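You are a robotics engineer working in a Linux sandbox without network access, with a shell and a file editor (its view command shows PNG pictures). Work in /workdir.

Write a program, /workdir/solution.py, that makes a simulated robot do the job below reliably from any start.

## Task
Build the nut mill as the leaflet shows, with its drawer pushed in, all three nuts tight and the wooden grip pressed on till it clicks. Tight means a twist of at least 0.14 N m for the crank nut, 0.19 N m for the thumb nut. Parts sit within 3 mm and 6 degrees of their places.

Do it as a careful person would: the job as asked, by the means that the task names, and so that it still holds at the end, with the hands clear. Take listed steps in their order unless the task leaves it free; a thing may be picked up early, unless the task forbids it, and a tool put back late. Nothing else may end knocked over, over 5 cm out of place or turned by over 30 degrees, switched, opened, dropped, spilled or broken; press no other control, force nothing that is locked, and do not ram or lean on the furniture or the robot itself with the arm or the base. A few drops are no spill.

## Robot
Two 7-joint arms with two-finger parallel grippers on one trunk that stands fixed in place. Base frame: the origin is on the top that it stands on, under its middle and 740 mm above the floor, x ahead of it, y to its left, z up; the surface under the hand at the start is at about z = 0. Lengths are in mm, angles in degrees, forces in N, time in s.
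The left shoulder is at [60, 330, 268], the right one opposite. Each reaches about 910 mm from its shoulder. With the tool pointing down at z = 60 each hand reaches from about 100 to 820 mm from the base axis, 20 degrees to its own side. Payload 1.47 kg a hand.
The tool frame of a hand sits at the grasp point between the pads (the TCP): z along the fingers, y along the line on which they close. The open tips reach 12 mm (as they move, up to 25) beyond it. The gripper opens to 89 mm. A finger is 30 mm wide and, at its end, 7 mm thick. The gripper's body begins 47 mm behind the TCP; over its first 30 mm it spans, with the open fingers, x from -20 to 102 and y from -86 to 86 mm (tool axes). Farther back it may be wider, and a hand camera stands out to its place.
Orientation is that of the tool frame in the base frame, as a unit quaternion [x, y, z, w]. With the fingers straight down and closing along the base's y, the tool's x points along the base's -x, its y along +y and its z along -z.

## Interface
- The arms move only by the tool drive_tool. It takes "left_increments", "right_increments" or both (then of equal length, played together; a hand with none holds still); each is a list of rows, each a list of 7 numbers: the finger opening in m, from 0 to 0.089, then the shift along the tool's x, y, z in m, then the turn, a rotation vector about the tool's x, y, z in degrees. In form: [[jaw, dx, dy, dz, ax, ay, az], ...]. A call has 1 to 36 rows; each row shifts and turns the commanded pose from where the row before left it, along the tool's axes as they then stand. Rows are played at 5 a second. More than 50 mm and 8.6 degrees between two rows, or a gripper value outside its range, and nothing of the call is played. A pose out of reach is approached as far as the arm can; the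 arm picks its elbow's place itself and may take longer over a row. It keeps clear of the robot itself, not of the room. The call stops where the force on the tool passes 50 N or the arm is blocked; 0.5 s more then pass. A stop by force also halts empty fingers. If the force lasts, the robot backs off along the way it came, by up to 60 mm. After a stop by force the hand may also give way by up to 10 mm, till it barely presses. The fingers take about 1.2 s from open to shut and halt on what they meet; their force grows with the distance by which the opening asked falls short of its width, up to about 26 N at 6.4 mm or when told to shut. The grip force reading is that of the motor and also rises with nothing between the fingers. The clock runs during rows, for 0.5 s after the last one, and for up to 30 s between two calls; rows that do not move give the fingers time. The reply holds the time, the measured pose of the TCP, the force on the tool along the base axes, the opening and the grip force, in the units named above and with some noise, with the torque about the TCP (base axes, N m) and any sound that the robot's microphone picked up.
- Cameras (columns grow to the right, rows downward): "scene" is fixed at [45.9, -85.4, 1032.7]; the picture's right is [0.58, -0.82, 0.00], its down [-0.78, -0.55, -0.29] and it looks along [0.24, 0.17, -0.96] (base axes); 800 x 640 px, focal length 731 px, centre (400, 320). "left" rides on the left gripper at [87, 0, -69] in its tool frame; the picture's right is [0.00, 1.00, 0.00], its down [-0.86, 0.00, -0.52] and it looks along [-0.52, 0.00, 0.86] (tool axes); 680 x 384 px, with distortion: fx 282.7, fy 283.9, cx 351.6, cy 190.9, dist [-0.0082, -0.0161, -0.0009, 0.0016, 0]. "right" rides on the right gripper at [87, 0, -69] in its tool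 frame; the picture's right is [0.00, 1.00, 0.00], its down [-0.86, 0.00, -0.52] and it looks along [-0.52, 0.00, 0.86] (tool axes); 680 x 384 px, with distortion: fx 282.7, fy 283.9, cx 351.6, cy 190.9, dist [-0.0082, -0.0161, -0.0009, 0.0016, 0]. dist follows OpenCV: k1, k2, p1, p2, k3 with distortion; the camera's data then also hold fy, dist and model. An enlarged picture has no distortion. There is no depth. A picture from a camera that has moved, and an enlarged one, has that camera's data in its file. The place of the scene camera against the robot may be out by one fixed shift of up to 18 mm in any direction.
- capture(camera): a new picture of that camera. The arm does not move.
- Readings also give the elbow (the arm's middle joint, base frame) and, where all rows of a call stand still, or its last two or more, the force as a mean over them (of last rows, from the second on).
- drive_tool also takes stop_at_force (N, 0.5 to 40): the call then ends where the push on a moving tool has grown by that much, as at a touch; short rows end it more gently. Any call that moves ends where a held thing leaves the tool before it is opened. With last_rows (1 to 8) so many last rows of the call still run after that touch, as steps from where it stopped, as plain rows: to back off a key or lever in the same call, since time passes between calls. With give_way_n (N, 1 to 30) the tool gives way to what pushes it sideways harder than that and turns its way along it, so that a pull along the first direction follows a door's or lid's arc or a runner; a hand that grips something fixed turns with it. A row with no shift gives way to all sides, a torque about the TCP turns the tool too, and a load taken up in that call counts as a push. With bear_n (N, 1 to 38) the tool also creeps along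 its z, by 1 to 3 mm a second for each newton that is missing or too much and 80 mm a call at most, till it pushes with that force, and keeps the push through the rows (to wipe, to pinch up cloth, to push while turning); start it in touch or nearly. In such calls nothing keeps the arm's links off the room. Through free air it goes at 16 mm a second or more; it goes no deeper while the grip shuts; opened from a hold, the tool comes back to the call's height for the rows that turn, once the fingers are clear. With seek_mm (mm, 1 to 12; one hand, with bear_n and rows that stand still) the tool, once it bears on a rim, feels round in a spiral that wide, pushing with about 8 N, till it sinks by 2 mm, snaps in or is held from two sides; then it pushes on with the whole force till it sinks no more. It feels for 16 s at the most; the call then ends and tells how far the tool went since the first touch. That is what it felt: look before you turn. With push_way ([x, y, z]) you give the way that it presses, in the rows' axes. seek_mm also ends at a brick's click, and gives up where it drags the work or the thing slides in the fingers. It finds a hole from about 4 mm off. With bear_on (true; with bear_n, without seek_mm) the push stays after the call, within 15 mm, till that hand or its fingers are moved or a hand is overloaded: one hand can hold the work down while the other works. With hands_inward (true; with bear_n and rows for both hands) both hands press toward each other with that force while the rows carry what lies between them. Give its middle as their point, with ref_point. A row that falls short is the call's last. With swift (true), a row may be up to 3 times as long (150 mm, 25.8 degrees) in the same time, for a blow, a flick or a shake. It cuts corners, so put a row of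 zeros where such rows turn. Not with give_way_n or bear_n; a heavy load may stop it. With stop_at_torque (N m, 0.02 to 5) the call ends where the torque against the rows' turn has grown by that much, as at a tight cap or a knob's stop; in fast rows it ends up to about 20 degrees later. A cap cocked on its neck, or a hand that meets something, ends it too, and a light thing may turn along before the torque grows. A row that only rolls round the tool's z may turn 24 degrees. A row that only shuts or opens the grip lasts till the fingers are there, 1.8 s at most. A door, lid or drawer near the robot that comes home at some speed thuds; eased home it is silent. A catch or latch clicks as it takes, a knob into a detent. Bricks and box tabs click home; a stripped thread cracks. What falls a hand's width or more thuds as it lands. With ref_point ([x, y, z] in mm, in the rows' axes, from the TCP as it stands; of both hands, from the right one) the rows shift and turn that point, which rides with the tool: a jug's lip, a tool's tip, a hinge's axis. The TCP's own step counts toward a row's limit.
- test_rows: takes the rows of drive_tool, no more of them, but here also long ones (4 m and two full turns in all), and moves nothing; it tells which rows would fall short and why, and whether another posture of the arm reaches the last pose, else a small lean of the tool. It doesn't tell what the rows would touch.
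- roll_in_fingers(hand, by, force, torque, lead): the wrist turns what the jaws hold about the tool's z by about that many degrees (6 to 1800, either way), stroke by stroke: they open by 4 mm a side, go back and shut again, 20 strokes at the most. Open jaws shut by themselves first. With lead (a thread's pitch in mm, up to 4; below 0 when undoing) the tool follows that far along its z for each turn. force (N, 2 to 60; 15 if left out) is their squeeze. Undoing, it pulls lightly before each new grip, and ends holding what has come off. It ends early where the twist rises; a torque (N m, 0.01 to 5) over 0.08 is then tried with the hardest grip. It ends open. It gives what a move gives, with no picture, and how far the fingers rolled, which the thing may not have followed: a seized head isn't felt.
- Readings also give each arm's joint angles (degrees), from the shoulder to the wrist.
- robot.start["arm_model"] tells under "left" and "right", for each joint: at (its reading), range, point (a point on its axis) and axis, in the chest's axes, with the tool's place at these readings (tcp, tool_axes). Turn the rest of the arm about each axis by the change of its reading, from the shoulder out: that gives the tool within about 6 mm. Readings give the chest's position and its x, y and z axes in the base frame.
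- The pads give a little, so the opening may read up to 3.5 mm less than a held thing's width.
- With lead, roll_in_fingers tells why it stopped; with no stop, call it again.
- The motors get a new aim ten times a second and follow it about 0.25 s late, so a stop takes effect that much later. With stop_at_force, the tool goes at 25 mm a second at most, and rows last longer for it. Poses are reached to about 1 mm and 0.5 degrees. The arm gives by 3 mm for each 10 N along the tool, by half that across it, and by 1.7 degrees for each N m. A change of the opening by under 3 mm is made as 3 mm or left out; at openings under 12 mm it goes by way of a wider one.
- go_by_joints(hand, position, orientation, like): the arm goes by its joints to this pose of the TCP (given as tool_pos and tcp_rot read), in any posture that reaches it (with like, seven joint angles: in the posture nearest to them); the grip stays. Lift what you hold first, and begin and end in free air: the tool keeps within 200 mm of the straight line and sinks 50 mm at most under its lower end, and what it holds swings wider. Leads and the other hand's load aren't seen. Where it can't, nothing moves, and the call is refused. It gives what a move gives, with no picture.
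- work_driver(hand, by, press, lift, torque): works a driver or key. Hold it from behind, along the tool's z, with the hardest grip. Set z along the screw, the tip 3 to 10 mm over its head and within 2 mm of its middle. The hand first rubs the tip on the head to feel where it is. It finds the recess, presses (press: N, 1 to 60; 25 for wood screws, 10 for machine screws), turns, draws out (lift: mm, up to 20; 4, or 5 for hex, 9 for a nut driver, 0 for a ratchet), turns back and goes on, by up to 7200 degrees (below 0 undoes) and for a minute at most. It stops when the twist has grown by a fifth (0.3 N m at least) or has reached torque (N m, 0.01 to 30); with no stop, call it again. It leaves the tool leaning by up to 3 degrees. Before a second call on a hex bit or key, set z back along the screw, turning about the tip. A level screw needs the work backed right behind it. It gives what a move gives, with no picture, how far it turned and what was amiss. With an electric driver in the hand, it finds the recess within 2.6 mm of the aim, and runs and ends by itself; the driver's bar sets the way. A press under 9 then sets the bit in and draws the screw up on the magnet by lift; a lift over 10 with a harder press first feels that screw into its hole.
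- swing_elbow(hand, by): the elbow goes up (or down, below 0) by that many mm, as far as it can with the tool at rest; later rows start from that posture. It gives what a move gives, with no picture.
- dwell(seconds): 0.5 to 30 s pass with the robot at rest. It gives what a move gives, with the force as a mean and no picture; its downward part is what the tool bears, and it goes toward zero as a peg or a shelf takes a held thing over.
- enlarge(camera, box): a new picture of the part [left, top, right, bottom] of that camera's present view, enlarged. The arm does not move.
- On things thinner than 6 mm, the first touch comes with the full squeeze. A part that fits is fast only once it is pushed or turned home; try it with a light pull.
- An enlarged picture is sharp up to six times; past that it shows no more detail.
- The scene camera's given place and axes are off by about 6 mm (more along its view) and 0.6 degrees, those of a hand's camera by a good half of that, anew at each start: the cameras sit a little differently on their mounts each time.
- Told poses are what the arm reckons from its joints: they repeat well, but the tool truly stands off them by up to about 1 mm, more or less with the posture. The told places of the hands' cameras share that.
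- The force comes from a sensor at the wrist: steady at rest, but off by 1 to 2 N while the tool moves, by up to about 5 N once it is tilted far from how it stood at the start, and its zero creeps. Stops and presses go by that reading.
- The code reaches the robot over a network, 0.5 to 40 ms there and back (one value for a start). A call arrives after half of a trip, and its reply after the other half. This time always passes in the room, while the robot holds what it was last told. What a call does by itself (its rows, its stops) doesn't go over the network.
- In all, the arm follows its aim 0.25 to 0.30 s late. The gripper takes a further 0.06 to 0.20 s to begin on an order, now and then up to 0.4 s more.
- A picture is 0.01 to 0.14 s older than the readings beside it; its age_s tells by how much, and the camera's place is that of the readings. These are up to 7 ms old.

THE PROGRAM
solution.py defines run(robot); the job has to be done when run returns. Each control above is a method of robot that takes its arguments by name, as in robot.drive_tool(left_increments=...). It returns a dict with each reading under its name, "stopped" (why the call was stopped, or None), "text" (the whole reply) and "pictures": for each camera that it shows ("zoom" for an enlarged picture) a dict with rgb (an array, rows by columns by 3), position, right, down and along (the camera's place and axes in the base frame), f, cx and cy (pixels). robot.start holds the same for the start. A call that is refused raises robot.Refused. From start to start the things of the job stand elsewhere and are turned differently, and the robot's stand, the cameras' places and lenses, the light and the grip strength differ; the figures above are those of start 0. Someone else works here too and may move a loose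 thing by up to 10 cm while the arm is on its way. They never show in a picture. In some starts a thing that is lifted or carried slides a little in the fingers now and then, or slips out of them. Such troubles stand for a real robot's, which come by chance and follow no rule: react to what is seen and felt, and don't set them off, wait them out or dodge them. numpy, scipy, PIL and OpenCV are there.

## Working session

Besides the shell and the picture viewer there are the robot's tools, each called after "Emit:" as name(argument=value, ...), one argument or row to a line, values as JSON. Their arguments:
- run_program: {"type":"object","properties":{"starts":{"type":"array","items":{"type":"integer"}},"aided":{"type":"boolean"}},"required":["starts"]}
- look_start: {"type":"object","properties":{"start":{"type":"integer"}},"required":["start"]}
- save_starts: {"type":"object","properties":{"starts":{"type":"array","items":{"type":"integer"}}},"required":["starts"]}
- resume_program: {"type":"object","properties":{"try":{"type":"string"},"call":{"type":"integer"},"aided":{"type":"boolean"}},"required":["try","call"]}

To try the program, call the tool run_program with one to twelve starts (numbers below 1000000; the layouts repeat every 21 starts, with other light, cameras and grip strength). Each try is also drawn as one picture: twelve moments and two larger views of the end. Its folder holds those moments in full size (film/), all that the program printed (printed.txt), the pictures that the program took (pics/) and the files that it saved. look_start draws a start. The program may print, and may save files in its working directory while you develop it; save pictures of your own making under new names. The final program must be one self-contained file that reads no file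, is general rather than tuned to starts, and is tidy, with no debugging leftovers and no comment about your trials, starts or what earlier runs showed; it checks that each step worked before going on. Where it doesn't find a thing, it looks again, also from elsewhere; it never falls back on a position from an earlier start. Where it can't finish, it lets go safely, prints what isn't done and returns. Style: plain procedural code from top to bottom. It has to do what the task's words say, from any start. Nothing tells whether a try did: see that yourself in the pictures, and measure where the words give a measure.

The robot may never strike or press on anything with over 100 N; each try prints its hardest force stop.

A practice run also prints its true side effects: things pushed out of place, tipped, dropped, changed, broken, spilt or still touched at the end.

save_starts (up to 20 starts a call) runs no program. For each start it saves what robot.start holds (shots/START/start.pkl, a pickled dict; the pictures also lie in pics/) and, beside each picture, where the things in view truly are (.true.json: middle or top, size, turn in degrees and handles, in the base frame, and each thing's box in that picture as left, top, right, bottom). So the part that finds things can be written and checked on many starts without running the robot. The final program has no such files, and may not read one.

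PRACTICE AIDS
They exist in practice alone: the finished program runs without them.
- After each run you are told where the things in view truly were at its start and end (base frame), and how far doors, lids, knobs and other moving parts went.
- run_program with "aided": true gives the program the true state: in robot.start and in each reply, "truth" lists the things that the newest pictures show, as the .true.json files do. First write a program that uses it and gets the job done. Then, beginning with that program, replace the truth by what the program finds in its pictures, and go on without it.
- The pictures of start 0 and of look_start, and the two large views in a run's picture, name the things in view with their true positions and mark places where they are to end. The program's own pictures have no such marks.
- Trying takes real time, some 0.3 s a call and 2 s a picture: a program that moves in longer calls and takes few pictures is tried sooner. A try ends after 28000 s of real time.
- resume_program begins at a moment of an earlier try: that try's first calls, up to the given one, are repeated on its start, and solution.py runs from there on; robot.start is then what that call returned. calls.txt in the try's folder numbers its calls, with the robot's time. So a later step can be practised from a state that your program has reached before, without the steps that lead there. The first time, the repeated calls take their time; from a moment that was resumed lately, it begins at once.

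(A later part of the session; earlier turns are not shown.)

```bash
cd /workdir; sed -n 281,540p src/80_steps.py
```

```text
    raise RuntimeError(f'the {name} is not to be seen')


def lost_on_the_way(work, name):
    """Whether the part has been in the builder's hand and is now seen nowhere on the table."""
    return name in work['tried'] and name not in work['things']


def fit_part(work, name):
    hand = work['builder']
    if name == 'grip':
        work['heard'] = ''
        find_crank(work)
    seats = seats_for(work, name)[:4 if name == 'crank' else 1]
    if not lost_on_the_way(work, name):
        seats = [put_on(work, name)]
        if name == 'bar':
            # The crank's weight leans the shaft as far as its play allows; the bar takes up its own play the other way.
            against = spin((0, 0, yaw_of(pose_of(work, 'body')) + CRANK_YAW)) @ (-1, 0, 0)
            push_to(work, hand, shifted(seats[0] @ hold_on(work, name), against), 3)
            show(work, hand, 'bar set')
        let_go(work, hand, name, seats[0])
    pose = find_on_mill(work, name, seats)
    if pose[2, 3] > seats[0][2, 3] + (9 if name == 'grip' else 2.5):
        note_pose(work, name, pose)
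        raise RuntimeError(f'the {name} stands too high')
    note_built(work, name, pose if name == 'crank' else seats[0])


def fork(work, part, opening):
    """Sets the fingers on both sides of the crank's pin or grip and shuts them to that opening, if it can."""
    hand, cloud = forking_hand(work, part), obstacles(work, ['crank', 'grip'])
    work['jaw'][hand] = FORKS[part][-1]
    work['forked'].setdefault(part, []).append(yaw_of(pose_of(work, 'crank')))
    for _, pose in forks(work, part, pose_of(work, 'crank'), cloud):
        if travel(work, hand, pose @ pose_at((0, 0, -50)), [pose]):
            settle(work, hand, pose @ pose_at((0, 0, -40)), 0.5)
            short = push_to(work, hand, pose, 4)
            show(work, hand, 'fork short %.1f' % short)
            if short < 6:
                set_jaw(work, hand, opening)
                return True
            go_straight(work, hand, pose @ pose_at((0, 0, -50)))
    return False


def unfork(work, part):
    hand = forking_hand(work, part)
    set_jaw(work, hand, FORKS[part][-1])
    go_straight(work, hand, tool_pose(work, hand) @ pose_at((0, 0, -50)))
    park(work, hand)


def screw_down(work, name):
    """Turns the nut under the builder's fingers till it is tight."""
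    hand, (pitch, torque) = work['builder'], THREADS[kind_of(name)]
    start, lowest = tool_pose(work, hand), (pose_of(work, name) @ upright_holds(name, 0)[0])[2, 3]
    for _ in range(32):
        stopped = call(work, 'roll_in_fingers', hand=hand, by=STROKE, lead=pitch, torque=torque)['stopped']
        work['jaw'][hand] = opening_of(work, hand)
        show(work, hand, 'rolled %s' % joints_of(work, hand))
        if np.linalg.norm((tool_pose(work, hand) - start)[:2, 3]) > 7:
            work['things'][name] = {'pose': flat_pose(*tool_pose(work, hand)[:2, 3], SEATS[name][0][2]), 'doubt': 2}
            raise RuntimeError(f'the {name} has come off its thread')
        if stopped:
            break
        start[2, 3] = max(tool_pose(work, hand)[2, 3], lowest)
        settle(work, hand, start, 0.6)
    pose = seen_seated(work, hand, name, pose_of(work, name))
    if pose is None:
        del work['things'][name]
        raise RuntimeError(f'the {name} is not seen on its thread')
    if 'rose to the torque' not in (stopped or '') or pose[2, 3] > SEATS[name][0][2] + 2:
        raise RuntimeError(f'the {name} does not get down and tight')


def find_crank(work):
    """Looks which way the crank points."""
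    hand, form, others = work['builder'], SHAPES['crank'], neighbours(work, 'crank')
    hub = np.append(pose_of(work, 'shaft')[:2, 3], SEATS['crank'][0][2] - 1)
    out, circle = bearing(hub - work['shoulder'][hand]), hub + rim(95, 20)[:, :3]
    for roll in (0, 100, -100):
        if go_to_see(work, hand, circle, out + roll, (-50, 0, 80)):
            views = [look(work, hand, circle)]
            rough = max(range(0, 360, 4), key=lambda yaw: colour_share(form, flat_pose(*hub, yaw), RED, views))
            poses = [flat_pose(*hub, rough + yaw) @ turned((0, sag, 0)) for yaw in range(-10, 11, 2) for sag in (0, 6)]
            pose = sweep(form, poses, views, level_grid(2, 1), 1, others)[0]
            pose, match = fit(form, pose, views, np.array([0.5, 0.5, 0.5, 1, 1, 2]), others=others)
            log('   crank', P(pose), 'off', pose[:3, 3] - hub, '%.2f' % match)
            if match * colour_match('crank', pose, views) > 0.16:
                note_pose(work, 'crank', flat_pose(*hub, bearing(carry(pose, (CRANK_THROW, 0, 0)) - hub)))
                if built(work, 'grip'):
                    note_pose(work, 'grip', seats_for(work, 'grip')[0])
                return
    raise RuntimeError('the crank is not to be seen')


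def turn_crank(work, turn):
    """Turns the crank by its grip, or by its pin as long as that is bare."""
    hand, crank = work['builder'], pose_of(work, 'crank')
    tips, width = (188, 26) if built(work, 'grip') else (174, 8)
    spots = [carry(flat_pose(*crank[:2, 3], 0, yaw_of(crank) + angle), (CRANK_THROW, 0, tips))
             for angle in np.linspace(0, turn, int(abs(turn) / 4) + 2)]
    cloud, opening = obstacles(work, ['grip', 'crank']), width + 12
    arcs = [[holding_pose(spot, width, heading, 0) for spot in spots] for heading in ANY_WAY]
    work['jaw'][hand] = opening
    for arc in ranked(arcs, lambda arc: max(awkwardness(work, hand, pose, opening, cloud) for pose in arc[::4] + arc[-1:]))[:4]:
        if travel(work, hand, shifted(arc[0], 45 * UP), arc[::4] + arc[-1:]):
            if push_to(work, hand, arc[0], 4) > 3:
                raise RuntimeError('something is in the way of the fingers at the crank')
            set_jaw(work, hand, 0)
            drive(work, hand, [shifted(pose, 2 * UP) for pose in arc[1:] + arc[-1:]], stop_at_force=12)
            show(work, hand, 'turned %.0f' % turn)
            set_jaw(work, hand, opening)
            rise(work, hand, 50)
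            return find_crank(work)
    raise RuntimeError('there is no way to turn the crank')


def ready_crank(work, part):
    """Turns the crank to where a hand can get at its pin or grip, away from where that has been tried."""
    find_crank(work)
    cloud, crank = obstacles(work, ['crank', 'grip', *loose_parts(work)]), pose_of(work, 'crank')

    def cost(turn):
        yaw = yaw_of(crank) + turn
        tried = sum(max(6 - abs(wrap(yaw - other)) / 10, 0) for other in work['forked'].get(part, ()))
        return fork_cost(work, part, flat_pose(*crank[:2, 3], 0, yaw), cloud) + tried + (abs(turn) / 200 if turn else -2.5)

    turn = min(sorted(range(-180, 180, 20), key=abs), key=cost)
    if turn:
        turn_crank(work, turn)


def return_to_nut(work, name):
    """Sets the open fingers round a nut that stands on its thread."""
    hand = work['builder']
    strokes, cloud = [stroke_from(pose_of(work, name) @ hold) for hold in upright_holds(name, 0)], obstacles(work, [name])
    work['jaw'][hand] = NUT_GAPE
    strokes = ranked(strokes, lambda stroke: max(awkwardness(work, hand, pose, NUT_GAPE, cloud, 45) for pose in stroke))
    if not any(travel(work, hand, shifted(stroke[0], 45 * UP), stroke) for stroke in strokes[:4]):
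        raise RuntimeError(f'there is no way to the {name}')
    push_to(work, hand, shifted(tool_pose(work, hand), -41 * UP), 4)


def fit_nut(work, name):
    hand = work['builder']
    if lost_on_the_way(work, name):
        seats = seats_for(work, name)[:1]
        find_on_mill(work, name, seats)
        note_built(work, name, seats[0])
    if name == 'crank nut':
        ready_crank(work, 'pin')
    if built(work, name):
        return_to_nut(work, name)
    else:
        note_built(work, name, put_on(work, name))
    try:
        if name == 'crank nut' and not fork(work, 'pin', 13):
            raise RuntimeError('the crank cannot be held')
        screw_down(work, name)
    finally:
        set_jaw(work, hand, NUT_GAPE)
        rise(work, hand, 45)
        if name == 'crank nut' and opening_of(work, other_hand(hand)) < 20:
            unfork(work, 'pin')


def press_from_above(work, force):
    """Presses on the grip's head with the shut fingers; the arm and the crank give a good way under that."""
    hand, cloud = work['builder'], obstacles(work, ['grip'])
    poses = [holding_pose((*pose_of(work, 'grip')[:2, 3], 194), 0, heading, 0) for heading in ANY_WAY]
    work['jaw'][hand] = 0
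    for pose in ranked(poses, lambda pose: awkwardness(work, hand, pose, 0, cloud, 40))[:4]:
        if travel(work, hand, shifted(pose, 34 * UP), [pose]):
            short = push_to(work, hand, shifted(pose, -force * UP), force)
            show(work, hand, 'pressed %.1f' % short)
            return rise(work, hand, 40)


def press_grip(work):
    """Squeezes the grip onto its pin, with a finger under the crank; if that brings no click, presses it from above."""
    ready_crank(work, 'grip')
    if fork(work, 'grip', 0):
        call(work, 'dwell', seconds=1.5)
        show(work, work['builder'], 'pinched')
        unfork(work, 'grip')
    for force in (18, 32):
        if 'snap' not in work['heard']:
            press_from_above(work, force)
    if 'snap' not in work['heard']:
        point_crank(work)
        raise RuntimeError('the grip does not click')


def point_crank(work):
    """Turns the crank to where the leaflet shows it."""
    def miss():
        return wrap(yaw_of(pose_of(work, 'body')) + CRANK_YAW - yaw_of(pose_of(work, 'crank')))

    find_crank(work)
    for _ in range(5):
        if abs(miss()) > 2:
            turn_crank(work, miss())
    if abs(miss()) > 3:
        raise RuntimeError('the crank does not stay where it is turned to')


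STEPS = [('fitting the drawer', fit_drawer)]
STEPS += [(f'fitting the {name}', partial(fit_nut if 'nut' in name else fit_part, name=name)) for name in PARTS[1:]]
STEPS += [('pressing the grip on', press_grip), ('turning the crank to its place', point_crank)]


def make_safe(work):
    """Lifts the hands clear, and leaves what they hold on the table."""
    for hand in HANDS:
        if tool_pose(work, hand)[2, 3] < 250:
            push_to(work, hand, shifted(tool_pose(work, hand), 70 * UP), 15)
    for hand in HANDS:
        name = held_by(work, hand)
        if name:
            has_slid(work, hand, name)
            set_down(work, hand, name)


def attempt(work, step, *arguments):
    """Does a step and tells whether it worked."""
    try:
        step(work, *arguments)
        return True
    except Exception as mishap:
        print(f'At {work["readings"]["time"]:.0f} s: {mishap}.')
        work['mishaps'].append(str(mishap))
        log('MISHAP', mishap if isinstance(mishap, RuntimeError) else traceback.format_exc())
        checkpoint(work, 'mishap%d' % work['calls'])
        return False


def hopeless(work):
    """Whether the present step has gone wrong too often, or the same way again and again."""
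    return len(work['mishaps']) > 15 or any(work['mishaps'].count(mishap) > 4 for mishap in work['mishaps'])


def run(robot):
    work, done = begin(robot), 0
    while done < len(STEPS) and not hopeless(work):
        if attempt(work, survey):
            while done < len(STEPS) and attempt(work, STEPS[done][1]):
                done, work['mishaps'] = done + 1, []
                checkpoint(work, 'step%d' % done)
        attempt(work, make_safe)
    for hand in HANDS:
        attempt(work, park, hand)
    print('Not done: ' + ', '.join(what for what, _ in STEPS[done:]) if done < len(STEPS) else 'The nut mill is built.')
```

```bash
cd /workdir; cat src/50_looking.py src/58_survey.py
```

```text
# ---------------------------------------------------------------------------------------------
# Looking with the hands' cameras
# ---------------------------------------------------------------------------------------------

LEVEL_PLAY = np.array([1, 1, 0, 0, 0, 1.0])


def camera_axes(picture):
    return Rotation.from_matrix(np.array([picture[key] for key in ('right', 'down', 'along')]).T).as_matrix()


def camera_of(work, hand, pose):
    """The hand's camera with the tool at that pose, as a view."""
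    picture = work['robot'].start['pictures'][hand]
    return {'pose': pose @ work['mount'][hand] @ work['lens'][hand], 'f': picture['f'], 'rgb': picture['rgb'],
            'centre': np.array([picture['cx'], picture['cy']])}


def enlarged(work, hand, box):
    """A part of the hand camera's picture, as a view."""
    pose = tool_pose(work, hand)
    picture = call(work, 'enlarge', camera=hand, box=[int(value) for value in box])['pictures']['zoom']
    stand = pose_at(pose[:3, 3], camera_axes(picture))
    fingers = shape(finger_blocks(opening_of(work, hand)))
    return {'rgb': picture['rgb'], 'f': picture['f'], 'centre': np.array([picture['cx'], picture['cy']]) - 0.5,
            'hand': hand, 'stand': stand, 'pose': stand @ work['lens'][hand], 'slopes': {},
            'light': work['light'][hand], 'screens': [(fingers, pose)]}


def look(work, hand, points):
    """A view from the hand's camera, enlarged to the points."""
    camera = camera_of(work, hand, tool_pose(work, hand))
    size = np.array(camera['rgb'].shape[1::-1])
    pixels = project(camera, points)[0].clip(0, size)
    share = np.clip(((np.ptp(pixels, axis=0) + 12) / size).max(), 1 / 6, 1)
    corner = np.clip((pixels.min(0) + pixels.max(0) - share * size) / 2, 0, size * (1 - share))
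    return enlarged(work, hand, (*corner, *corner + share * size))


def lens_matrix(view):
    return np.array([[view['f'], 0, view['centre'][0]], [0, view['f'], view['centre'][1]], [0, 0, 1]])


def joined(whole, quarters):
    """The whole view at twice its size, with the enlarged quarters laid over it."""
    view = dict(whole, f=2 * whole['f'], centre=2 * whole['centre'] + 0.5, rgb=cv2.resize(whole['rgb'], None, fx=2, fy=2))
    for quarter in quarters:
        warp = lens_matrix(view) @ view['pose'][:3, :3].T @ quarter['pose'][:3, :3] @ np.linalg.inv(lens_matrix(quarter))
        cv2.warpPerspective(quarter['rgb'], warp, view['rgb'].shape[1::-1], view['rgb'], borderMode=cv2.BORDER_TRANSPARENT)
    return view


def look_wide(work, hand):
    """All that the hand's camera shows, in detail."""
    height, width = work['robot'].start['pictures'][hand]['rgb'].shape[:2]
    boxes = np.array([(x, y, x + 0.54, y + 0.54) for y in (0, 0.46) for x in (0, 0.46)]) * (width, height, width, height)
    return joined(enlarged(work, hand, (0, 0, width, height)), [enlarged(work, hand, box) for box in boxes])


def find_near(form, pose, views, reach, swing=0, others=(), play=LEVEL_PLAY):
    """Fits a shape that is at most reach and swing (about the vertical) from the pose."""
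    poses = [pose_at(pose[:3, 3], spin((0, 0, yaw)) @ pose[:3, :3]) for yaw in spread(-swing, swing, 2.5)]
    grain = max(0.5, reach / 10)
    pose = sweep(form, poses, views, level_grid(reach, grain), grain, others)[0]
    return fit(form, pose, views, play * 2, (2 * grain, 1, 0.6, 0.4, 0.3), others)


def calibrate(work, hand, names, views):
    """Finds how the camera sits on the hand, from views of some things from several sides."""
    views, marks, weights = [view for view in views if view['hand'] == hand], [], []
    for number, name in enumerate(names):
        form, rough, others = form_of(work, name), pose_of(work, name), neighbours(work, name)
        for view in views:
            view = cropped(view, corners(form, rough, 15))
            if len(visible_edges(form, rough, view, others)[0]) > len(form['edges']) / 5:
                pose, match = find_near(form, rough, [view], 18, 2.5, others, np.array([2, 2, 2, 0.3, 0.3, 2]))
                points, ways, offset, weight, pixel = edge_misses(form, pose, view, 0.4, others)
                sights = points + ways * offset[:, None] - view['pose'][:3, 3]
                planes = ways - sights * ((ways * sights).sum(1) / (sights * sights).sum(1))[:, None]
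                marks.append((number, view['stand'], carry(inverse(pose), points), planes @ view['pose'][:3, :3]))
                weights.append(weight * (match > 0.2) / np.hypot(0.7, pixel) ** 2)
    if len(marks) < 3:
        return False

    def guess(x):
        poses = [pose_of(work, name) for name in names]
        return (work['lens'][hand] @ pose_at(x[:3], spin(x[3:6])),
                [shifted(pose, (dx, dy, 0)) @ turned((0, 0, yaw)) for pose, (dx, dy, yaw) in zip(poses, x[6:].reshape(-1, 3))])

    def misses(x):
        lens, poses = guess(x)
        return np.concatenate([(carry(inverse(stand @ lens) @ poses[number], points) * planes).sum(1)
                               for number, stand, points, planes in marks])

    play = np.array([3, 3, 3, 0.15, 0.15, 0.15] + [0.3 + 10 * work['things'][name]['doubt'] for name in names for _ in range(3)])
    x = np.zeros(len(play))
    for span in (24, 10, 4, 1.5, 0.8):
        rates = np.array([misses(x) - misses(x + 0.01 * way) for way in np.eye(len(x))]).T / 0.01
        x += robust_step(rates, misses(x), np.concatenate(weights), span, play, x)[0]
    work['lens'][hand], poses = guess(x)
    for name, pose in zip(names, poses):
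        note_pose(work, name, pose)
    for view in views:
        view['pose'] = view['stand'] @ work['lens'][hand]
    return True


def measure(work, hand, name, reach, swing=0):
    """Looks at a standing thing from where the hand is and corrects its pose; tells whether it is there."""
    kind, form, rough, others = kind_of(name), form_of(work, name), pose_of(work, name), neighbours(work, name)
    views = [look(work, hand, corners(form, rough, reach + 10))]
    swing *= kind not in ROUND or tilt_of(rough) % 179 > 30
    play = np.array([1, 1, 1, 2, 2, 2]) if name == 'crank' else LEVEL_PLAY * (1, 1, 1, 1, 1, swing > 0)
    offers = []
    for start in [rough, half_turned(kind, rough)] if name == 'drawer' and not built(work, name) else [rough]:
        pose, match = find_near(form, start, views, reach, swing, others, play)
        offers.append((match * (built(work, name) or colour_match(kind, pose, views)), pose))
    score, pose = best_of(offers)
    log('   measure', name, P(pose), pose is not None and 'moved %s %.1f' % ((pose - rough)[:3, 3], wrap(yaw_of(pose) - yaw_of(rough))), 'score', ['%.2f' % o[0] for o in offers])
    if score > 0.16:
        note_pose(work, name, pose)
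    return score > 0.16


def expect(work, hand, name, reach=5, swing=0):
    if not measure(work, hand, name, reach, swing):
        if name in PARTS and not built(work, name):
            del work['things'][name]
        raise RuntimeError(f'the {name} is not where it was')


def note_held(work, hand, name):
    """Notes where the part sits between the fingers that have just shut on it, and how it looks there."""
    form, tool, pose = shape_of(name), tool_pose(work, hand), pose_of(work, name)
    view = look(work, hand, corners(form, pose, 12))
    pose, match = fit(form, pose, [view], np.array([0.4, 0.4, 0.2, 0.3, 0.3, 0.7]))
    log('   held', name, tool[:3, :3].T @ (pose - pose_of(work, name))[:3, 3], '%.2f' % match)
    points, ways, offset, weight, _ = edge_misses(form, pose, view, 0.6)
    points = points + ways * (offset / (ways * ways).sum(1))[:, None]
    tangents = np.cross(ways, points - view['pose'][:3, 3])
    edges = np.c_[carry(inverse(pose), points), tangents / np.linalg.norm(tangents, axis=1)[:, None] @ pose[:3, :3]]
    work['things'][name].update({'in hand': inverse(tool) @ pose, 'looks': dict(form, solids=[], edges=edges[weight > 0.4])})


def has_slid(work, hand, name):
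    """Tells whether the part has moved between the fingers, and notes where it is then."""
    forms, rough, tool = (work['things'][name]['looks'], shape_of(name)), pose_of(work, name), tool_pose(work, hand)
    views = [look(work, hand, corners(forms[0], rough, 12))]
    pads = tool @ pose_at((0, 0, finger_reach(opening_of(work, hand)) - 7))
    slips = [pads @ turned((0, angle, 0)) @ inverse(pads) @ rough for angle in range(-15, 16, 3)]
    offers = [fit(forms[0], rough, views, np.full(6, 0.4), (0.8, 0.5, 0.3))[0]]
    for form in forms:
        for reach in (5, 10):
            pose = sweep(form, slips, views, level_grid(reach, 0.7)[:, (0, 2, 1)] @ tool[:3, :3].T, 0.7)[0]
            offers.append(fit(form, pose, views, np.full(6, 2.0), (1, 0.6, 0.4, 0.3))[0])

    def way(pose):
        return np.linalg.norm(corners(forms[0], pose) - corners(forms[0], rough), axis=1).mean()

    def worth(pose):
        return sum(fit(form, pose, views, np.full(6, 0.03), (0.3,))[1] for form in forms) - 0.16 * (way(pose) > 1) - way(pose) / 50

    pose = max(offers, key=worth)
    log('   slid?', name, tool[:3, :3].T @ (middle_of(forms[0], pose) - middle_of(forms[0], rough)), tool[:3, :3].T @ spin_of(pose[:3, :3] @ rough[:3, :3].T), ['%.2f' % worth(p) for p in offers], truth_of(work, name))
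    if way(pose) > 1:
        work['things'][name]['in hand'] = inverse(tool) @ pose
    return way(pose) > 1


# ---------------------------------------------------------------------------------------------
# Surveying the table
# ---------------------------------------------------------------------------------------------

# Where the left hand looks from (x, y, heading, pitch); the right one mirrors them.
STATIONS = ((400, 100, -34, 0), (420, 100, -34, 40), (450, 330, 0, 40), (400, 560, 25, 30), (340, 520, 25, 0), (390, 330, 0, 0))
# Scores of a close look: one that settles the matter, and the least that is acted on.
SURE, FAINT = 0.33, 0.19


def begin(robot):
    """All that the program knows, as it stands at the start."""
    start = robot.start
    work = {'robot': robot, 'readings': start, 'heard': '', 'builder': None, 'table': None, 'surveys': 0, 'tried': set(), 'mishaps': []}
    work.update({key: np.zeros((0, 4)) for key in ('clutter', 'first clutter', 'kept free')})
    work.update({key: {} for key in ('things', 'searched', 'first views', 'forked', 'jaw', 'shoulder', 'ranges', 'mount', 'lens', 'light')})
    note_pose(work, 'mast', np.eye(4))
    for hand, base in zip(HANDS, ('arm base 1', 'arm base 2')):
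        tool, picture = tool_pose(work, hand), start['pictures'][hand]
        axes = camera_axes(picture)
        work['jaw'][hand] = WIDEST
        work['shoulder'][hand] = np.add(start['chest position'], start['arm_model'][hand]['point'][0])
        work['ranges'][hand] = np.array(start['arm_model'][hand]['range'])
        work['mount'][hand] = pose_at(axes=tool[:3, :3].T @ axes)
        work['lens'][hand] = pose_at(axes.T @ (picture['position'] - tool[:3, 3]))
        work['light'][hand] = light_in(picture['rgb'])
        note_pose(work, base, flat_pose(*work['shoulder'][hand][:2]), 2)
    return work


def tour(work):
    """Wide views of the whole table, from somewhat different places each time."""
    views, dice = [], np.random.default_rng(work['surveys'])
    if work['table'] is None:
        views = [look_wide(work, hand) for hand in HANDS]
        find_table(work, views)
    else:
        for hand in HANDS:
            park(work, hand)
    for hand in HANDS[::-1]:
        if not held_by(work, hand):
            work['jaw'][hand] = WIDEST
        for place in STATIONS:
            change = dice.uniform(-1, 1, 4) * (40, 60, 25, 10) * (work['surveys'] > 0)
            if travel(work, hand, station(hand, *(place + change))):
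                views.append(look_wide(work, hand))
        park(work, hand)
    work['surveys'] += 1
    return views


def go_to_see(work, hand, points, heading, place):
    """Turns the camera toward the heading, at a place that is told from the points' top and turns with it."""
    top, cloud = np.append(points[:, :2].mean(0), points[:, 2].max()), obstacles(work)
    poses = [pose_at(top + spin((0, 0, heading)) @ place + higher * UP, tool_axes(heading)) for higher in (0, 60, 120)]
    return any(awkwardness(work, hand, pose, work['jaw'][hand], cloud) < 5 and travel(work, hand, pose) for pose in poses)


def look_from(work, hand, name, heading, place):
    box = corners(shape_of(name), pose_of(work, name), 8)
    return look(work, hand, box) if go_to_see(work, hand, box, heading, place) else None


def fly_round(work, hand):
    """Views of the mill from above, with the camera on different sides and at two heights."""
    out = bearing(pose_of(work, 'body')[:3, 3] - work['shoulder'][hand])
    places = ((-40, 0, 50), (0, 40, 110), (-60, -30, 50), (0, -40, 110), (20, 0, 50))
    views = [look_from(work, hand, 'body', out + roll, place) for roll, place in zip((-140, -70, 0, 70, 140), places)]
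    return [view for view in views if view]


def find_front(work, hand):
    """Turns the body's axes so that the side with the slot, which bears bright letters, is at -y."""
    pose, turn = pose_of(work, 'body'), yaw_of(tool_pose(work, hand))
    sides = [(side, yaw_of(pose) + 90 * side + aside) for aside in (0, 25, -25, 50, -50) for side in (-1, 1)]
    for side, heading in sorted(sides[:2], key=lambda option: abs(wrap(option[1] - turn))) + sides[2:]:
        view = look_from(work, hand, 'body', heading, (105, 0, 40))
        if view:
            letters = np.stack(np.meshgrid(np.r_[-65:-35, 35:65], [54 * side], np.r_[24:37], indexing='ij'), -1)[:, 0]
            red = sample(view['rgb'], project(view, carry(pose, letters))[0])[..., 0] / view['light'][0] + 0.02
            contrast = np.percentile(red, 93) / np.percentile(red, 30)
            log('   front', side, contrast)
            if (contrast > 1.9) == (side > 0):
                note_pose(work, 'body', pose @ turned((0, 0, 180)))
            return
    raise RuntimeError('neither side of the mill can be looked at')


def set_up(work, views):
    """Chooses the hand that builds, and calibrates both cameras."""
    mill = pose_of(work, 'body')[:3, 3]
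    builder = min(HANDS, key=lambda hand: np.linalg.norm(mill - work['shoulder'][hand]))
    find_leaflets(work, views)
    calibrate(work, builder, ['body', 'board'], views + fly_round(work, builder))
    calibrate(work, other_hand(builder), ['body', 'board'], views)
    find_table(work, views)
    find_leaflets(work, views)
    find_front(work, builder)
    work['builder'] = builder
    log('   lens', *(work['lens'][h][:3, 3] for h in HANDS), 'body', P(pose_of(work, 'body')), 'table', work['table'].ravel())


def views_of(work, box):
    """Close views of a box, from up to three sides."""
    views = []
    for hand in sorted(HANDS, key=lambda hand: np.linalg.norm(box.mean(0) - work['shoulder'][hand])):
        if len(views) < 2 and not held_by(work, hand):
            out, work['jaw'][hand] = bearing(box.mean(0) - work['shoulder'][hand]), WIDEST
            park(work, other_hand(hand))
            for roll, ahead in ((0, 20), (110, 20), (-110, 20), (0, 100), (60, -30), (-60, -30), (160, 60), (-160, 60)):
                if len(views) < 3 and go_to_see(work, hand, box, out + roll, (ahead, 0, 55)):
                    views.append(look(work, hand, box))
    return views


def credited(work, name, offers):
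    """Those offers that there is room for; they count for less where the first survey showed that colour on something else."""
    views, wanted = work['first views'].get(name, ()), COLOURS_OF[kind_of(name)]
    return [(score * (1 - 0.6 * colour_share(shape_of(name), pose, wanted, views)), pose)
            for score, pose in offers if score > 0.06 and not overlaps(work, name, pose)]


def examine(work, name, rough):
    """Looks from near how the part lies at or beside that pose; gives a score and the pose."""
    kind, form = kind_of(name), shape_of(name)
    middle, reach = middle_of(form, rough), np.linalg.norm(form['high'] - form['low']) / 2 + 20
    box = np.array(list(product(middle[0] + (-reach, reach), middle[1] + (-reach, reach), np.add(extent(form, rough), 8)[:, 2])))
    views = views_of(work, box)
    offers = credited(work, name, [pose_from_near(work, kind, middle, views)])
    if best_of(offers)[0] < SURE:
        images = [unexplained(work, view, but=grounds_for(kind)) for view in views]
        places = likely_places(kind, level_cells(middle[:2] - 90, middle[:2] + 90, middle[2]), views, images, 1)
        offers += credited(work, name, [pose_from_near(work, kind, place, views) for place in places])
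    log('   examined', name, P(rough), len(views), [('%.2f' % score, score and P(pose)) for score, pose in offers])
    return best_of(offers)


def search(work, name, views):
    """Looks closely at the few places where the views hint at the missing part, at those seen before last."""
    kind, images, found = kind_of(name), [unexplained(work, view) for view in views], []
    offers = offers_for(work, kind, SHAPES[kind], views, images) + offers_for_fallen(work, kind, views, images)
    offers = [(score, pose, middle_of(SHAPES[kind], pose)) for score, pose in credited(work, name, offers)]
    searched, before = work['searched'].setdefault(name, []), len(work['searched'].get(name, ()))

    def worth(offer):
        times = [np.linalg.norm(offer[2] - place) < 20 for place in searched]
        return offer[0] * 0.5 ** sum(times) * (not any(times[before:]))

    log('   offers', name, [('%.2f' % o[0], P(o[1])) for o in best_first(offers)[:6]])
    while len(found) < 4 and best_of(found)[0] < SURE and any(map(worth, offers)):
        _, pose, middle = max(offers, key=worth)
        searched.append(middle)
        found.append(examine(work, name, pose))
    score, pose = best_of(found)
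    if score > (FAINT if before else SURE - 0.05):
        note_pose(work, name, pose, 1)


def survey(work):
    """Looks the whole table over and brings all that is known of it up to date."""
    views, first = tour(work), not work['builder']
    if first:
        find_table(work, views)
    find_stand(work, 'body', views)
    find_stand(work, 'board', views)
    if first:
        set_up(work, views)
    for name in loose_parts(work) + riders(work, 'board'):
        if not still_there(work, name, views):
            del work['things'][name]
    if first:
        find_parts(work, views)
    find_clutter(work, views)
    missing = [name for name in PARTS if name not in work['things']]
    for name in missing:
        search(work, name, views)
    if missing:
        find_clutter(work, views)
    if first:
        fixtures = set(work['things']) - {'body', 'board', *PARTS}
        backdrops = [dict(view, colours=unexplained(work, view, but=fixtures), screens=[], slopes={}) for view in views]
        work['first clutter'], work['first views'] = work['clutter'].copy(), dict.fromkeys(work['things'], backdrops)
```

```bash
cd /workdir; cat src/55_finding.py
```

```text
# ---------------------------------------------------------------------------------------------
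# Finding things in wide views
# ---------------------------------------------------------------------------------------------

CELL = 5
LYING_TILT = {'grip': 82, 'hopper': 73, 'shaft': 96}
# The ways in which the parts that are not round may lie after a fall.
FALLEN = {'shaft': [(0, tilt, 0) for tilt in (84, 96, 106)], 'bar': [(90, 0, 0), (0, 9, 0)],
          'crank': [(90, 0, 0), (-90, 0, 0), (0, 194, 0), (0, 105, 0)], 'drawer': [(0, 90, 0), (0, -90, 0), (-90, 0, 0), (0, 180, 0)]}
# Things that look much the same after half a turn, and the point that they turn about.
HALF_TURNS = {'drawer': (0, 9.8, 18.5), 'crank': (37.5, 0, 5), 'board': (0, 0, 0)}


def half_turned(kind, pose):
    pivot = pose_at(carry(pose, HALF_TURNS[kind]))
    return pivot @ turned((0, 0, 180)) @ inverse(pivot) @ pose


def stances(kind, fallen):
    """Rotations in which a part comes to rest."""
    turns = [(0, 0, 0)] + [(0, tilt, 0) for tilt in (-14, 12) if kind == 'crank']
    if kind == 'grip' or fallen and kind in ROUND:
        turns.append((0, LYING_TILT.get(kind, 90), 0))
    if fallen and kind in ROUND and kind not in TWO_FACED:
        turns.append((0, 180, 0))
    return [spin(turn) for turn in turns + FALLEN.get(kind, []) * fallen]


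def level_cells(low, high, z=0):
    return np.stack(np.meshgrid(*map(np.arange, low, high, (CELL, CELL)), [z], indexing='ij'), -1)[:, :, 0]


def unexplained(work, view, margin=2.5, but=()):
    """Colours of the pixels that no known thing, but for the named ones, accounts for; the rest is -1."""
    known = [(shape_of(name), pose_of(work, name)) for name in work['things'] if name not in but]
    return np.where(silhouette(view, view['screens'] + known, margin), -1, colours(view).astype(np.int8))


def relief(work):
    """A view from far above that has the heights of the low things for its picture."""
    view = {'pose': pose_at((400, 0, 1e6), tool_axes(0)), 'f': 5e5, 'centre': np.array([300, 600]), 'rgb': np.zeros((1200, 600))}
    for name in work['things']:
        for solid in shape_of(name)['solids']:
            piece = shape([solid]), pose_of(work, name)
            top = extent(*piece)[1][2]
            if top < (65 if name in ('body', 'mast') else 100):
                view['rgb'] = np.maximum(view['rgb'], top * silhouette(view, [piece], -2))
    return view


def grounds_for(kind):
    """The things on which such a part would stand out by its colour."""
    return [name for name in ('body', 'board', 'bar', 'drawer') if COLOURS_OF[name] != COLOURS_OF[kind]]


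def grounded(ground, form, pose, shifts):
    """The level shifts, each with the rise that has the shape rest on the relief."""
    skin = carry(pose, surface(form)[::len(surface(form)) // 150 + 1])[:, None] + shifts
    rises = (pick_out(ground, ground['rgb'], skin, 0) - skin[..., 2]).max(0).clip(-carry(pose, surface(form))[:, 2].min())
    return shifts + np.outer(rises, UP)


def likely_places(kind, cells, views, images, count, compact=False):
    """The cells that show the kind's colour in most views; if compact, in a patch no wider than its foot."""
    hits, seen = np.zeros((2, *cells.shape[:2]), np.float32)
    for view, image in zip(views, images):
        colour = pick_out(view, image, cells, -1)
        hits += np.isin(colour, COLOURS_OF[kind])
        seen += colour >= 0
    size = np.mean((SHAPES[kind]['high'] - SHAPES[kind]['low'])[:2]) / CELL
    share = (hits / (seen + 0.5)) ** 2
    heat = cv2.GaussianBlur(share, (0, 0), 0.3 * size) - cv2.GaussianBlur(share, (0, 0), 0.8 * size)
    if compact and size < 10:
        heat -= cv2.GaussianBlur(share, (0, 0), 1.2 * size)
    heat *= seen > 0
    places, least = [], max(0.01, 0.1 * heat.max())
    while len(places) < (count if size < 12 else count / 3.5) and heat.max() > least:
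        row, column = np.unravel_index(heat.argmax(), heat.shape)
        places.append(cells[row, column])
        cv2.circle(heat, (int(column), int(row)), int(0.6 * size) + 1, 0, -1)
    return places


def best_views(views, form, place, others):
    """The views that show best what may stand at the place, cut down to it."""
    reach = np.linalg.norm(form['high'] - form['low']) / 2 + 12
    box = place + np.array([(x, y, z) for x in (-reach, 0, reach) for y in (-reach, 0, reach) for z in (3, form['high'][2])])
    core, worth = (box + box.mean(0)) / 2, []
    for view in views:
        pixels, depth = project(view, core)
        shown = in_picture(view, pixels) & ~hidden(core, view['pose'][:3, 3], [*view['screens'], *others])
        worth.append(shown.mean() ** 2 * view['f'] / depth.mean())
    return [cropped(views[i], box) for i in np.argsort(worth)[::-1][:4] if worth[i] > 0.3 * max(worth)]


def colour_share(form, pose, wanted, views):
    """How much of the shape's outline is filled with the wanted colours."""
    hits = total = 0
    for view in views:
        inside = silhouette(view, [(form, pose)], -1) & ~silhouette(view, view['screens'])
        hits, total = hits + np.isin(colours(view)[inside], wanted).sum(), total + inside.sum()
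    return hits / (total + 20)


def colour_match(kind, pose, views):
    """How well the colours suit a part at that pose, from 0 to 1."""
    share = colour_share(SHAPES[kind], pose, COLOURS_OF[kind], views)
    knob = shape(SHAPES['drawer']['solids'][-1:])
    knob_seen = colour_share(knob, pose, BRASS, views) - colour_share(knob, pose, TABLE, views) if kind == 'drawer' else 1
    return min(1, (4 if kind == 'collar' else 2) * share) * np.clip(0.7 + 0.8 * knob_seen, 0.2, 1)


def exposure(form, pose, views, others):
    """How far the other things leave the shape in sight, from 0 to 1; a few edges alone may fit by chance."""
    shown, whole = (sum(len(visible_edges(form, pose, view, some)[0]) for view in views) for some in (others, ()))
    return min(1, 1.6 * shown / (whole + 1))


def rated(kind, form, pose, views, others, span=2, free=False):
    """The pose drawn onto the views, after its score; if free, it may also tilt and rise."""
    play = np.array([3, 3, 3, 5, 5, 5]) if free or kind == 'crank' else 3 * LEVEL_PLAY
    pose, match = fit(form, pose, views, play, (1.5 * span, span, 2, 1.2, 0.8), others)
    return match * colour_match(kind, pose, views) * (exposure(form, pose, views, others) if free else 1), pose


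def placings(form, axes, place, ground):
    """Poses all round the vertical, each with the shifts that it is to be tried at, and how far apart those are."""
    size = np.linalg.norm(np.ptp(corners(form, pose_at(axes=axes))[:, :2], axis=0))
    grain = max(1.5, size / 35)
    for yaw in range(0, 360, 8 if size > 55 else 15):
        pose, shifts = resting(form, spin((0, 0, yaw)) @ axes, place), level_grid(8 + size / 8, grain)
        if ground:
            shifts = level_grid(8 + size / 2, grain)
            spots = carry(inverse(pose), middle_of(form, pose) - shifts)
            shifts = grounded(ground, form, pose, shifts[((spots > form['low'] - 7) & (spots < form['high'] + 7)).all(1)])
            pose, shifts = shifted(pose, np.median(shifts, 0)), shifts - np.median(shifts, 0)
        yield pose, shifts, grain


def try_at(work, kind, form, place, views, turns, ground=None):
    """For each stance, the pose near the place that suits the views best, after its score; with a relief, it lies on that."""
    others = things_near(work, place, None)
    views, offers = best_views(views, form, place, others), []
    for axes in turns if views else ():
        count = 1 if kind in (*ROUND, 'shaft') and abs(axes[2, 2]) > 0.999 else 23 if kind in ('body', 'bar') else None
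        (pose, _), grain = max(((sweep(form, [pose], views[:2], shifts, grain, others), grain)
                                for pose, shifts, grain in islice(placings(form, axes, place, ground), count)), key=lambda found: found[0][1])
        offers.append(rated(kind, form, pose, views, others, 2 * grain, bool(ground)))
        if kind in HALF_TURNS:
            offers.append(rated(kind, form, half_turned(kind, offers[-1][1]), views, others, 2, bool(ground)))
        if kind in ('body', 'board'):
            offers += [rated(kind, form, find_near(form, pose, views, 26, 5, others)[0], views, others) for _, pose in offers]
    return offers


def cells_to_search(work, height):
    low, high = work['table']
    if 'body' in work['things']:
        middle = pose_of(work, 'body')[:2, 3]
        low, high = np.maximum(low, middle - 700), np.minimum(high, middle + 700)
    return level_cells(low, high, height)


def best_first(offers):
    return sorted(offers, key=lambda offer: -offer[0])


def best_of(offers):
    return best_first([(0, None), *offers])[0]


def offers_for(work, kind, form, views, images):
    """Poses in which such a thing may stand on the table, after their scores."""
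    height = {'body': 55, 'board': 8, 'crank': 12, 'grip': 14, 'spacer': 30}.get(kind, 0.8 * form['high'][2])
    places = likely_places(kind, cells_to_search(work, height), views, images, 10, compact=True)
    return [best_of(try_at(work, kind, form, place * (1, 1, 0), views, stances(kind, False))) for place in places]


def offers_for_fallen(work, kind, views, images):
    """Poses in which such a part may lie after their scores: where something new is seen, anywhere on the table, and on other things."""
    ground, cells = relief(work), cells_to_search(work, 8)
    heights = pick_out(ground, ground['rgb'], cells, 0)
    then, now = (gap_map(work, work[key])[cell_of(work, cells)] for key in ('first clutter', 'clutter'))
    raised = [unexplained(work, view, but=grounds_for(kind)) for view in views]
    places = []
    for where, z, pictures in ((now < then - 10, 0, images), (now > -1, 0, images), (heights > 0, heights, raised)):
        fresh = likely_places(kind, cells + np.where(where, z, 1e4)[..., None] * UP, views, pictures, 6)
        places += [place for place in fresh if all(np.linalg.norm(place - other) > 12 for other in places)]
    return [best_of(try_at(work, kind, SHAPES[kind], place - 8 * UP, views, stances(kind, True), ground)) for place in places]


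def own_support(form, pose, rival, views, others):
    """How far the views bear out the edges that the shape shows at that pose and not at the rival one."""
    total = 0
    for view in views:
        points, _, offset, weight, pixel = edge_misses(form, pose, view, 0.4, others)
        gaps = cdist(project(view, points)[0], visible_edges(form, rival, view, others)[1]).min(1, initial=1e3) * pixel
        total += (weight * np.exp(-(offset / np.hypot(0.4, 0.7 * pixel)) ** 2) - 0.22)[gaps > 2].sum()
    return total


def pose_from_near(work, kind, place, views):
    """How such a part lies at the place, from close views, after a score."""
    form, ground, others = SHAPES[kind], relief(work), things_near(work, place, None)
    place = np.append(place[:2], min(pick_out(ground, ground['rgb'], place, 0), place[2]))
    turns = stances(kind, True) + [spin((0, tilt, 0)) for tilt in (20, 50, 72, 110, 135, 160) if kind in ROUND]
    pivot = pose_at(HALF_TURNS.get(kind, (form['low'] + form['high']) / 2))

    def refined(pose, turn=(0, 0, 0)):
        pose, match = fit(form, pose @ pivot @ turned(turn) @ inverse(pivot), views, np.array([2, 2, 2, 4, 4, 4]), (3, 2, 1, 0.6, 0.4), others)
        return match * colour_match(kind, pose, views) * exposure(form, pose, views, others), pose

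    offers = [refined(pose) for _, pose in best_first(try_at(work, kind, form, place, views, turns, ground))[:6]]
    for turns in (np.vstack([np.eye(3), -np.eye(3)]) * 10, np.eye(3) * 180 * (kind not in TWO_FACED)):
        offers += [refined(pose, turn) for _, pose in best_first(offers)[:1] for turn in turns]
    score, pose = best_of(offers)
    for rival_score, rival in best_first(offers):
        if rival_score > 0.65 * score and angle_between(pose[:3, 2], rival[:3, 2]) > 40 and \
                own_support(form, rival, pose, views, others) > own_support(form, pose, rival, views, others):
            score, pose = rival_score, rival
    if score and kind in TWO_FACED and tilt_of(pose) > 90:
        pose = pose @ pivot @ turned((180, 0, 0)) @ inverse(pivot)
    if score and tilt_of(pose) < 3:
        pose = fit(form, flat_pose(*pose[:2, 3], pose[2, 3] * (pose[2, 3] > 4), yaw_of(pose)), views, LEVEL_PLAY, others=others)[0]
    return score, pose


def still_there(work, name, views):
    """Whether the views show the thing where it was last."""
    form, pose, others = form_of(work, name), pose_of(work, name), neighbours(work, name)
    views = best_views(views, form, middle_of(form, pose) - UP * form['high'][2] / 2, others)
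    score, found = rated(kind_of(name), form, pose, views, others) if views else (0, pose)
    log('   still there', name, '%.2f' % score, gap_between(pose, found))
    if score > 0.15:
        note_pose(work, name, found, 1)
    return score > 0.15


def overlaps(work, name, pose):
    """Whether a part at that pose would take the room of another thing."""
    form = shape_of(name)
    for other in work['things']:
        gaps = distance_to(shape_of(other), carry(inverse(pose_of(work, other)) @ pose, surface(form)))
        middle = carry(inverse(pose), [middle_of(shape_of(other), pose_of(work, other))])
        if np.mean(gaps < (2 if other in PARTS else -3)) > 0.3 or other in PARTS and distance_to(form, middle)[0] < 0:
            return True
    return False


def missing_part(work, kind):
    return next((name for name in PARTS if kind_of(name) == kind and name not in work['things']), None)


def find_parts(work, views):
    """Adds the parts that stand plainly in the views."""
    images = [unexplained(work, view) for view in views]
    kinds = sorted({kind_of(name) for name in PARTS if name not in work['things']})
    offers = [(*offer, kind) for kind in kinds for offer in offers_for(work, kind, SHAPES[kind], views, images)]
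    for score, pose, kind in best_first(offers):
        name = missing_part(work, kind)
        if name and score > 0.22 and not overlaps(work, name, pose):
            note_pose(work, name, pose, 2)
            log('   found', name, P(pose), '%.2f' % score)


def find_stand(work, name, views):
    """Finds the mill's body or the board, with the parts that sit on it."""
    things = work['things']
    if name in things and still_there(work, name, views):
        return
    if name in things:
        group = {other: things.pop(other) for other in (*riders(work, name), name)}
    else:
        group = {part: {'on': name, 'seat': seat, 'doubt': 2} for part, seat in ON_BOARD.items() if name == 'board'}
    form = dict(SHAPES[name], fitted=[(shape_of(part), thing['seat']) for part, thing in group.items() if part != name])
    score, pose = best_of(offers_for(work, name, form, views, [unexplained(work, view) for view in views]))
    log('   found', name, pose is not None and P(pose), '%.2f' % score)
    if score > 0.08 or name in group:
        things.update(group)
    if score <= 0.08:
        raise RuntimeError(f'the {name} is not to be seen')
    if name == 'body' and name in group and pose[:3, 0] @ group[name]['pose'][:3, 0] < 0:
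        pose = pose @ turned((0, 0, 180))
    note_pose(work, name, pose, 2)


def find_table(work, views):
    """Sets the bounds of the top that the views show; walls are taken to stand on them."""
    cells = level_cells((-100, -1000), (1000, 1200))
    blue = np.zeros(cells.shape[:2], bool)
    for view in views:
        # A camera's aim is in doubt, so the farther off a cell is, the more of the top has to show behind it.
        doubt = (np.linalg.norm(cells - view['pose'][:3, 3], axis=-1, keepdims=True) - 400).clip(0) / 22
        blue |= pick_out(view, colours(view), cells + doubt * UP, -1) == TABLE
    labels, sizes = cv2.connectedComponentsWithStats(cv2.morphologyEx(np.uint8(blue), cv2.MORPH_OPEN, np.ones((7, 7))))[1:3]
    points = cells[np.isin(labels, 1 + np.flatnonzero(sizes[1:, 4] > 400))][:, :2]
    arms = np.vstack([arm_cloud(work, hand) for hand in HANDS])
    low, high = (arms[:, :2] - arms[:, 3:] + 10).min(0), (arms[:, :2] + arms[:, 3:] - 10).max(0)
    points = np.vstack([points, (points[0, 0], low[1]), high])
    work['table'] = np.array([points.min(0), points.max(0)])


def find_leaflets(work, views):
    form, (near, far) = SHAPES['leaflet'], work['table']
    shifts = np.array([(x, y, 0) for x in np.arange(far[0] - 150, far[0] - 60, 6) for y in np.arange(near[1], far[1], 6)])
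    inner, outer = form['edges'][::4, :3] * (0.94, 0.95, 0.9) + (0, 0, 12), form['edges'][::4, :3] * (1.1, 1.05, 1)
    for name in ('leaflet 1', 'leaflet 2'):
        scores = np.zeros(len(shifts))
        for view in views:
            a, b = (pick_out(view, colours(view), shifts[:, None] + points, -1) for points in (inner, outer))
            scores += ((a == PALE) & (b == TABLE)).sum(1) - (a == TABLE).sum(1)
        place = shifts[scores.argmax()]
        near_views = [cropped(view, corners(form, pose_at(place), 20)) for view in views]
        pose, match = fit(form, pose_at(place), near_views, 10 * LEVEL_PLAY, (12, 6, 3, 2))
        log('   leaflet', P(pose), match, scores.max())
        if match > 0.12 and scores.max() > 20:
            note_pose(work, name, pose, 3)
        shifts = shifts[np.abs(shifts[:, 1] - place[1]) > 400]


def find_clutter(work, views):
    """Points on whatever else stands on the table: what several views show in front of it, and none as bare."""
    (x0, y0), (x1, y1) = work['table']
    top, images = shape([block(x0 + 15, x1 - 15, y0 + 15, y1 - 15, 0, 0)]), []
    for view in views:
        rows, columns = np.indices(view['rgb'].shape[:2])[:, ::4, ::4]
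        inside = buried(top, onto_level(view, np.dstack([columns, rows])).reshape(-1, 3), -0.1).reshape(rows.shape)
        shadows = (colours(view) == DARK) & (unexplained(work, dict(view, screens=[]), 14) < 0)
        images.append((unexplained(work, view, 4) > TABLE) & ~shadows & (cv2.resize(np.uint8(inside), view['rgb'].shape[1::-1]) > 0))
    cells = level_cells(*work['table'])
    height = np.zeros(cells.shape[:2], np.float32)
    for z in range(3, 125, 8):
        votes, spots = np.zeros(height.size), np.arange(height.size)
        for view, image in zip(views, images):
            points = cells.reshape(-1, 3)[spots] + (0, 0, z)
            votes[spots] += pick_out(view, image, points, False)
            bare = pick_out(view, colours(view), points, -1) == TABLE
            votes[spots[bare]], spots = 0, spots[~bare]
        solid = cv2.morphologyEx(np.uint8(votes >= (2 if z < 90 else 3)).reshape(height.shape), cv2.MORPH_OPEN, np.ones((2, 2)))
        height[solid > 0] = z + 5
    work['height'] = height
    lowest = cv2.erode(height, np.ones((3, 3)))
    work['clutter'] = np.array([(*cells[i, j, :2], z, 4) for i, j in np.argwhere(height)
                                for z in np.arange(height[i, j], lowest[i, j] - 1, -8)]).reshape(-1, 4)
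```

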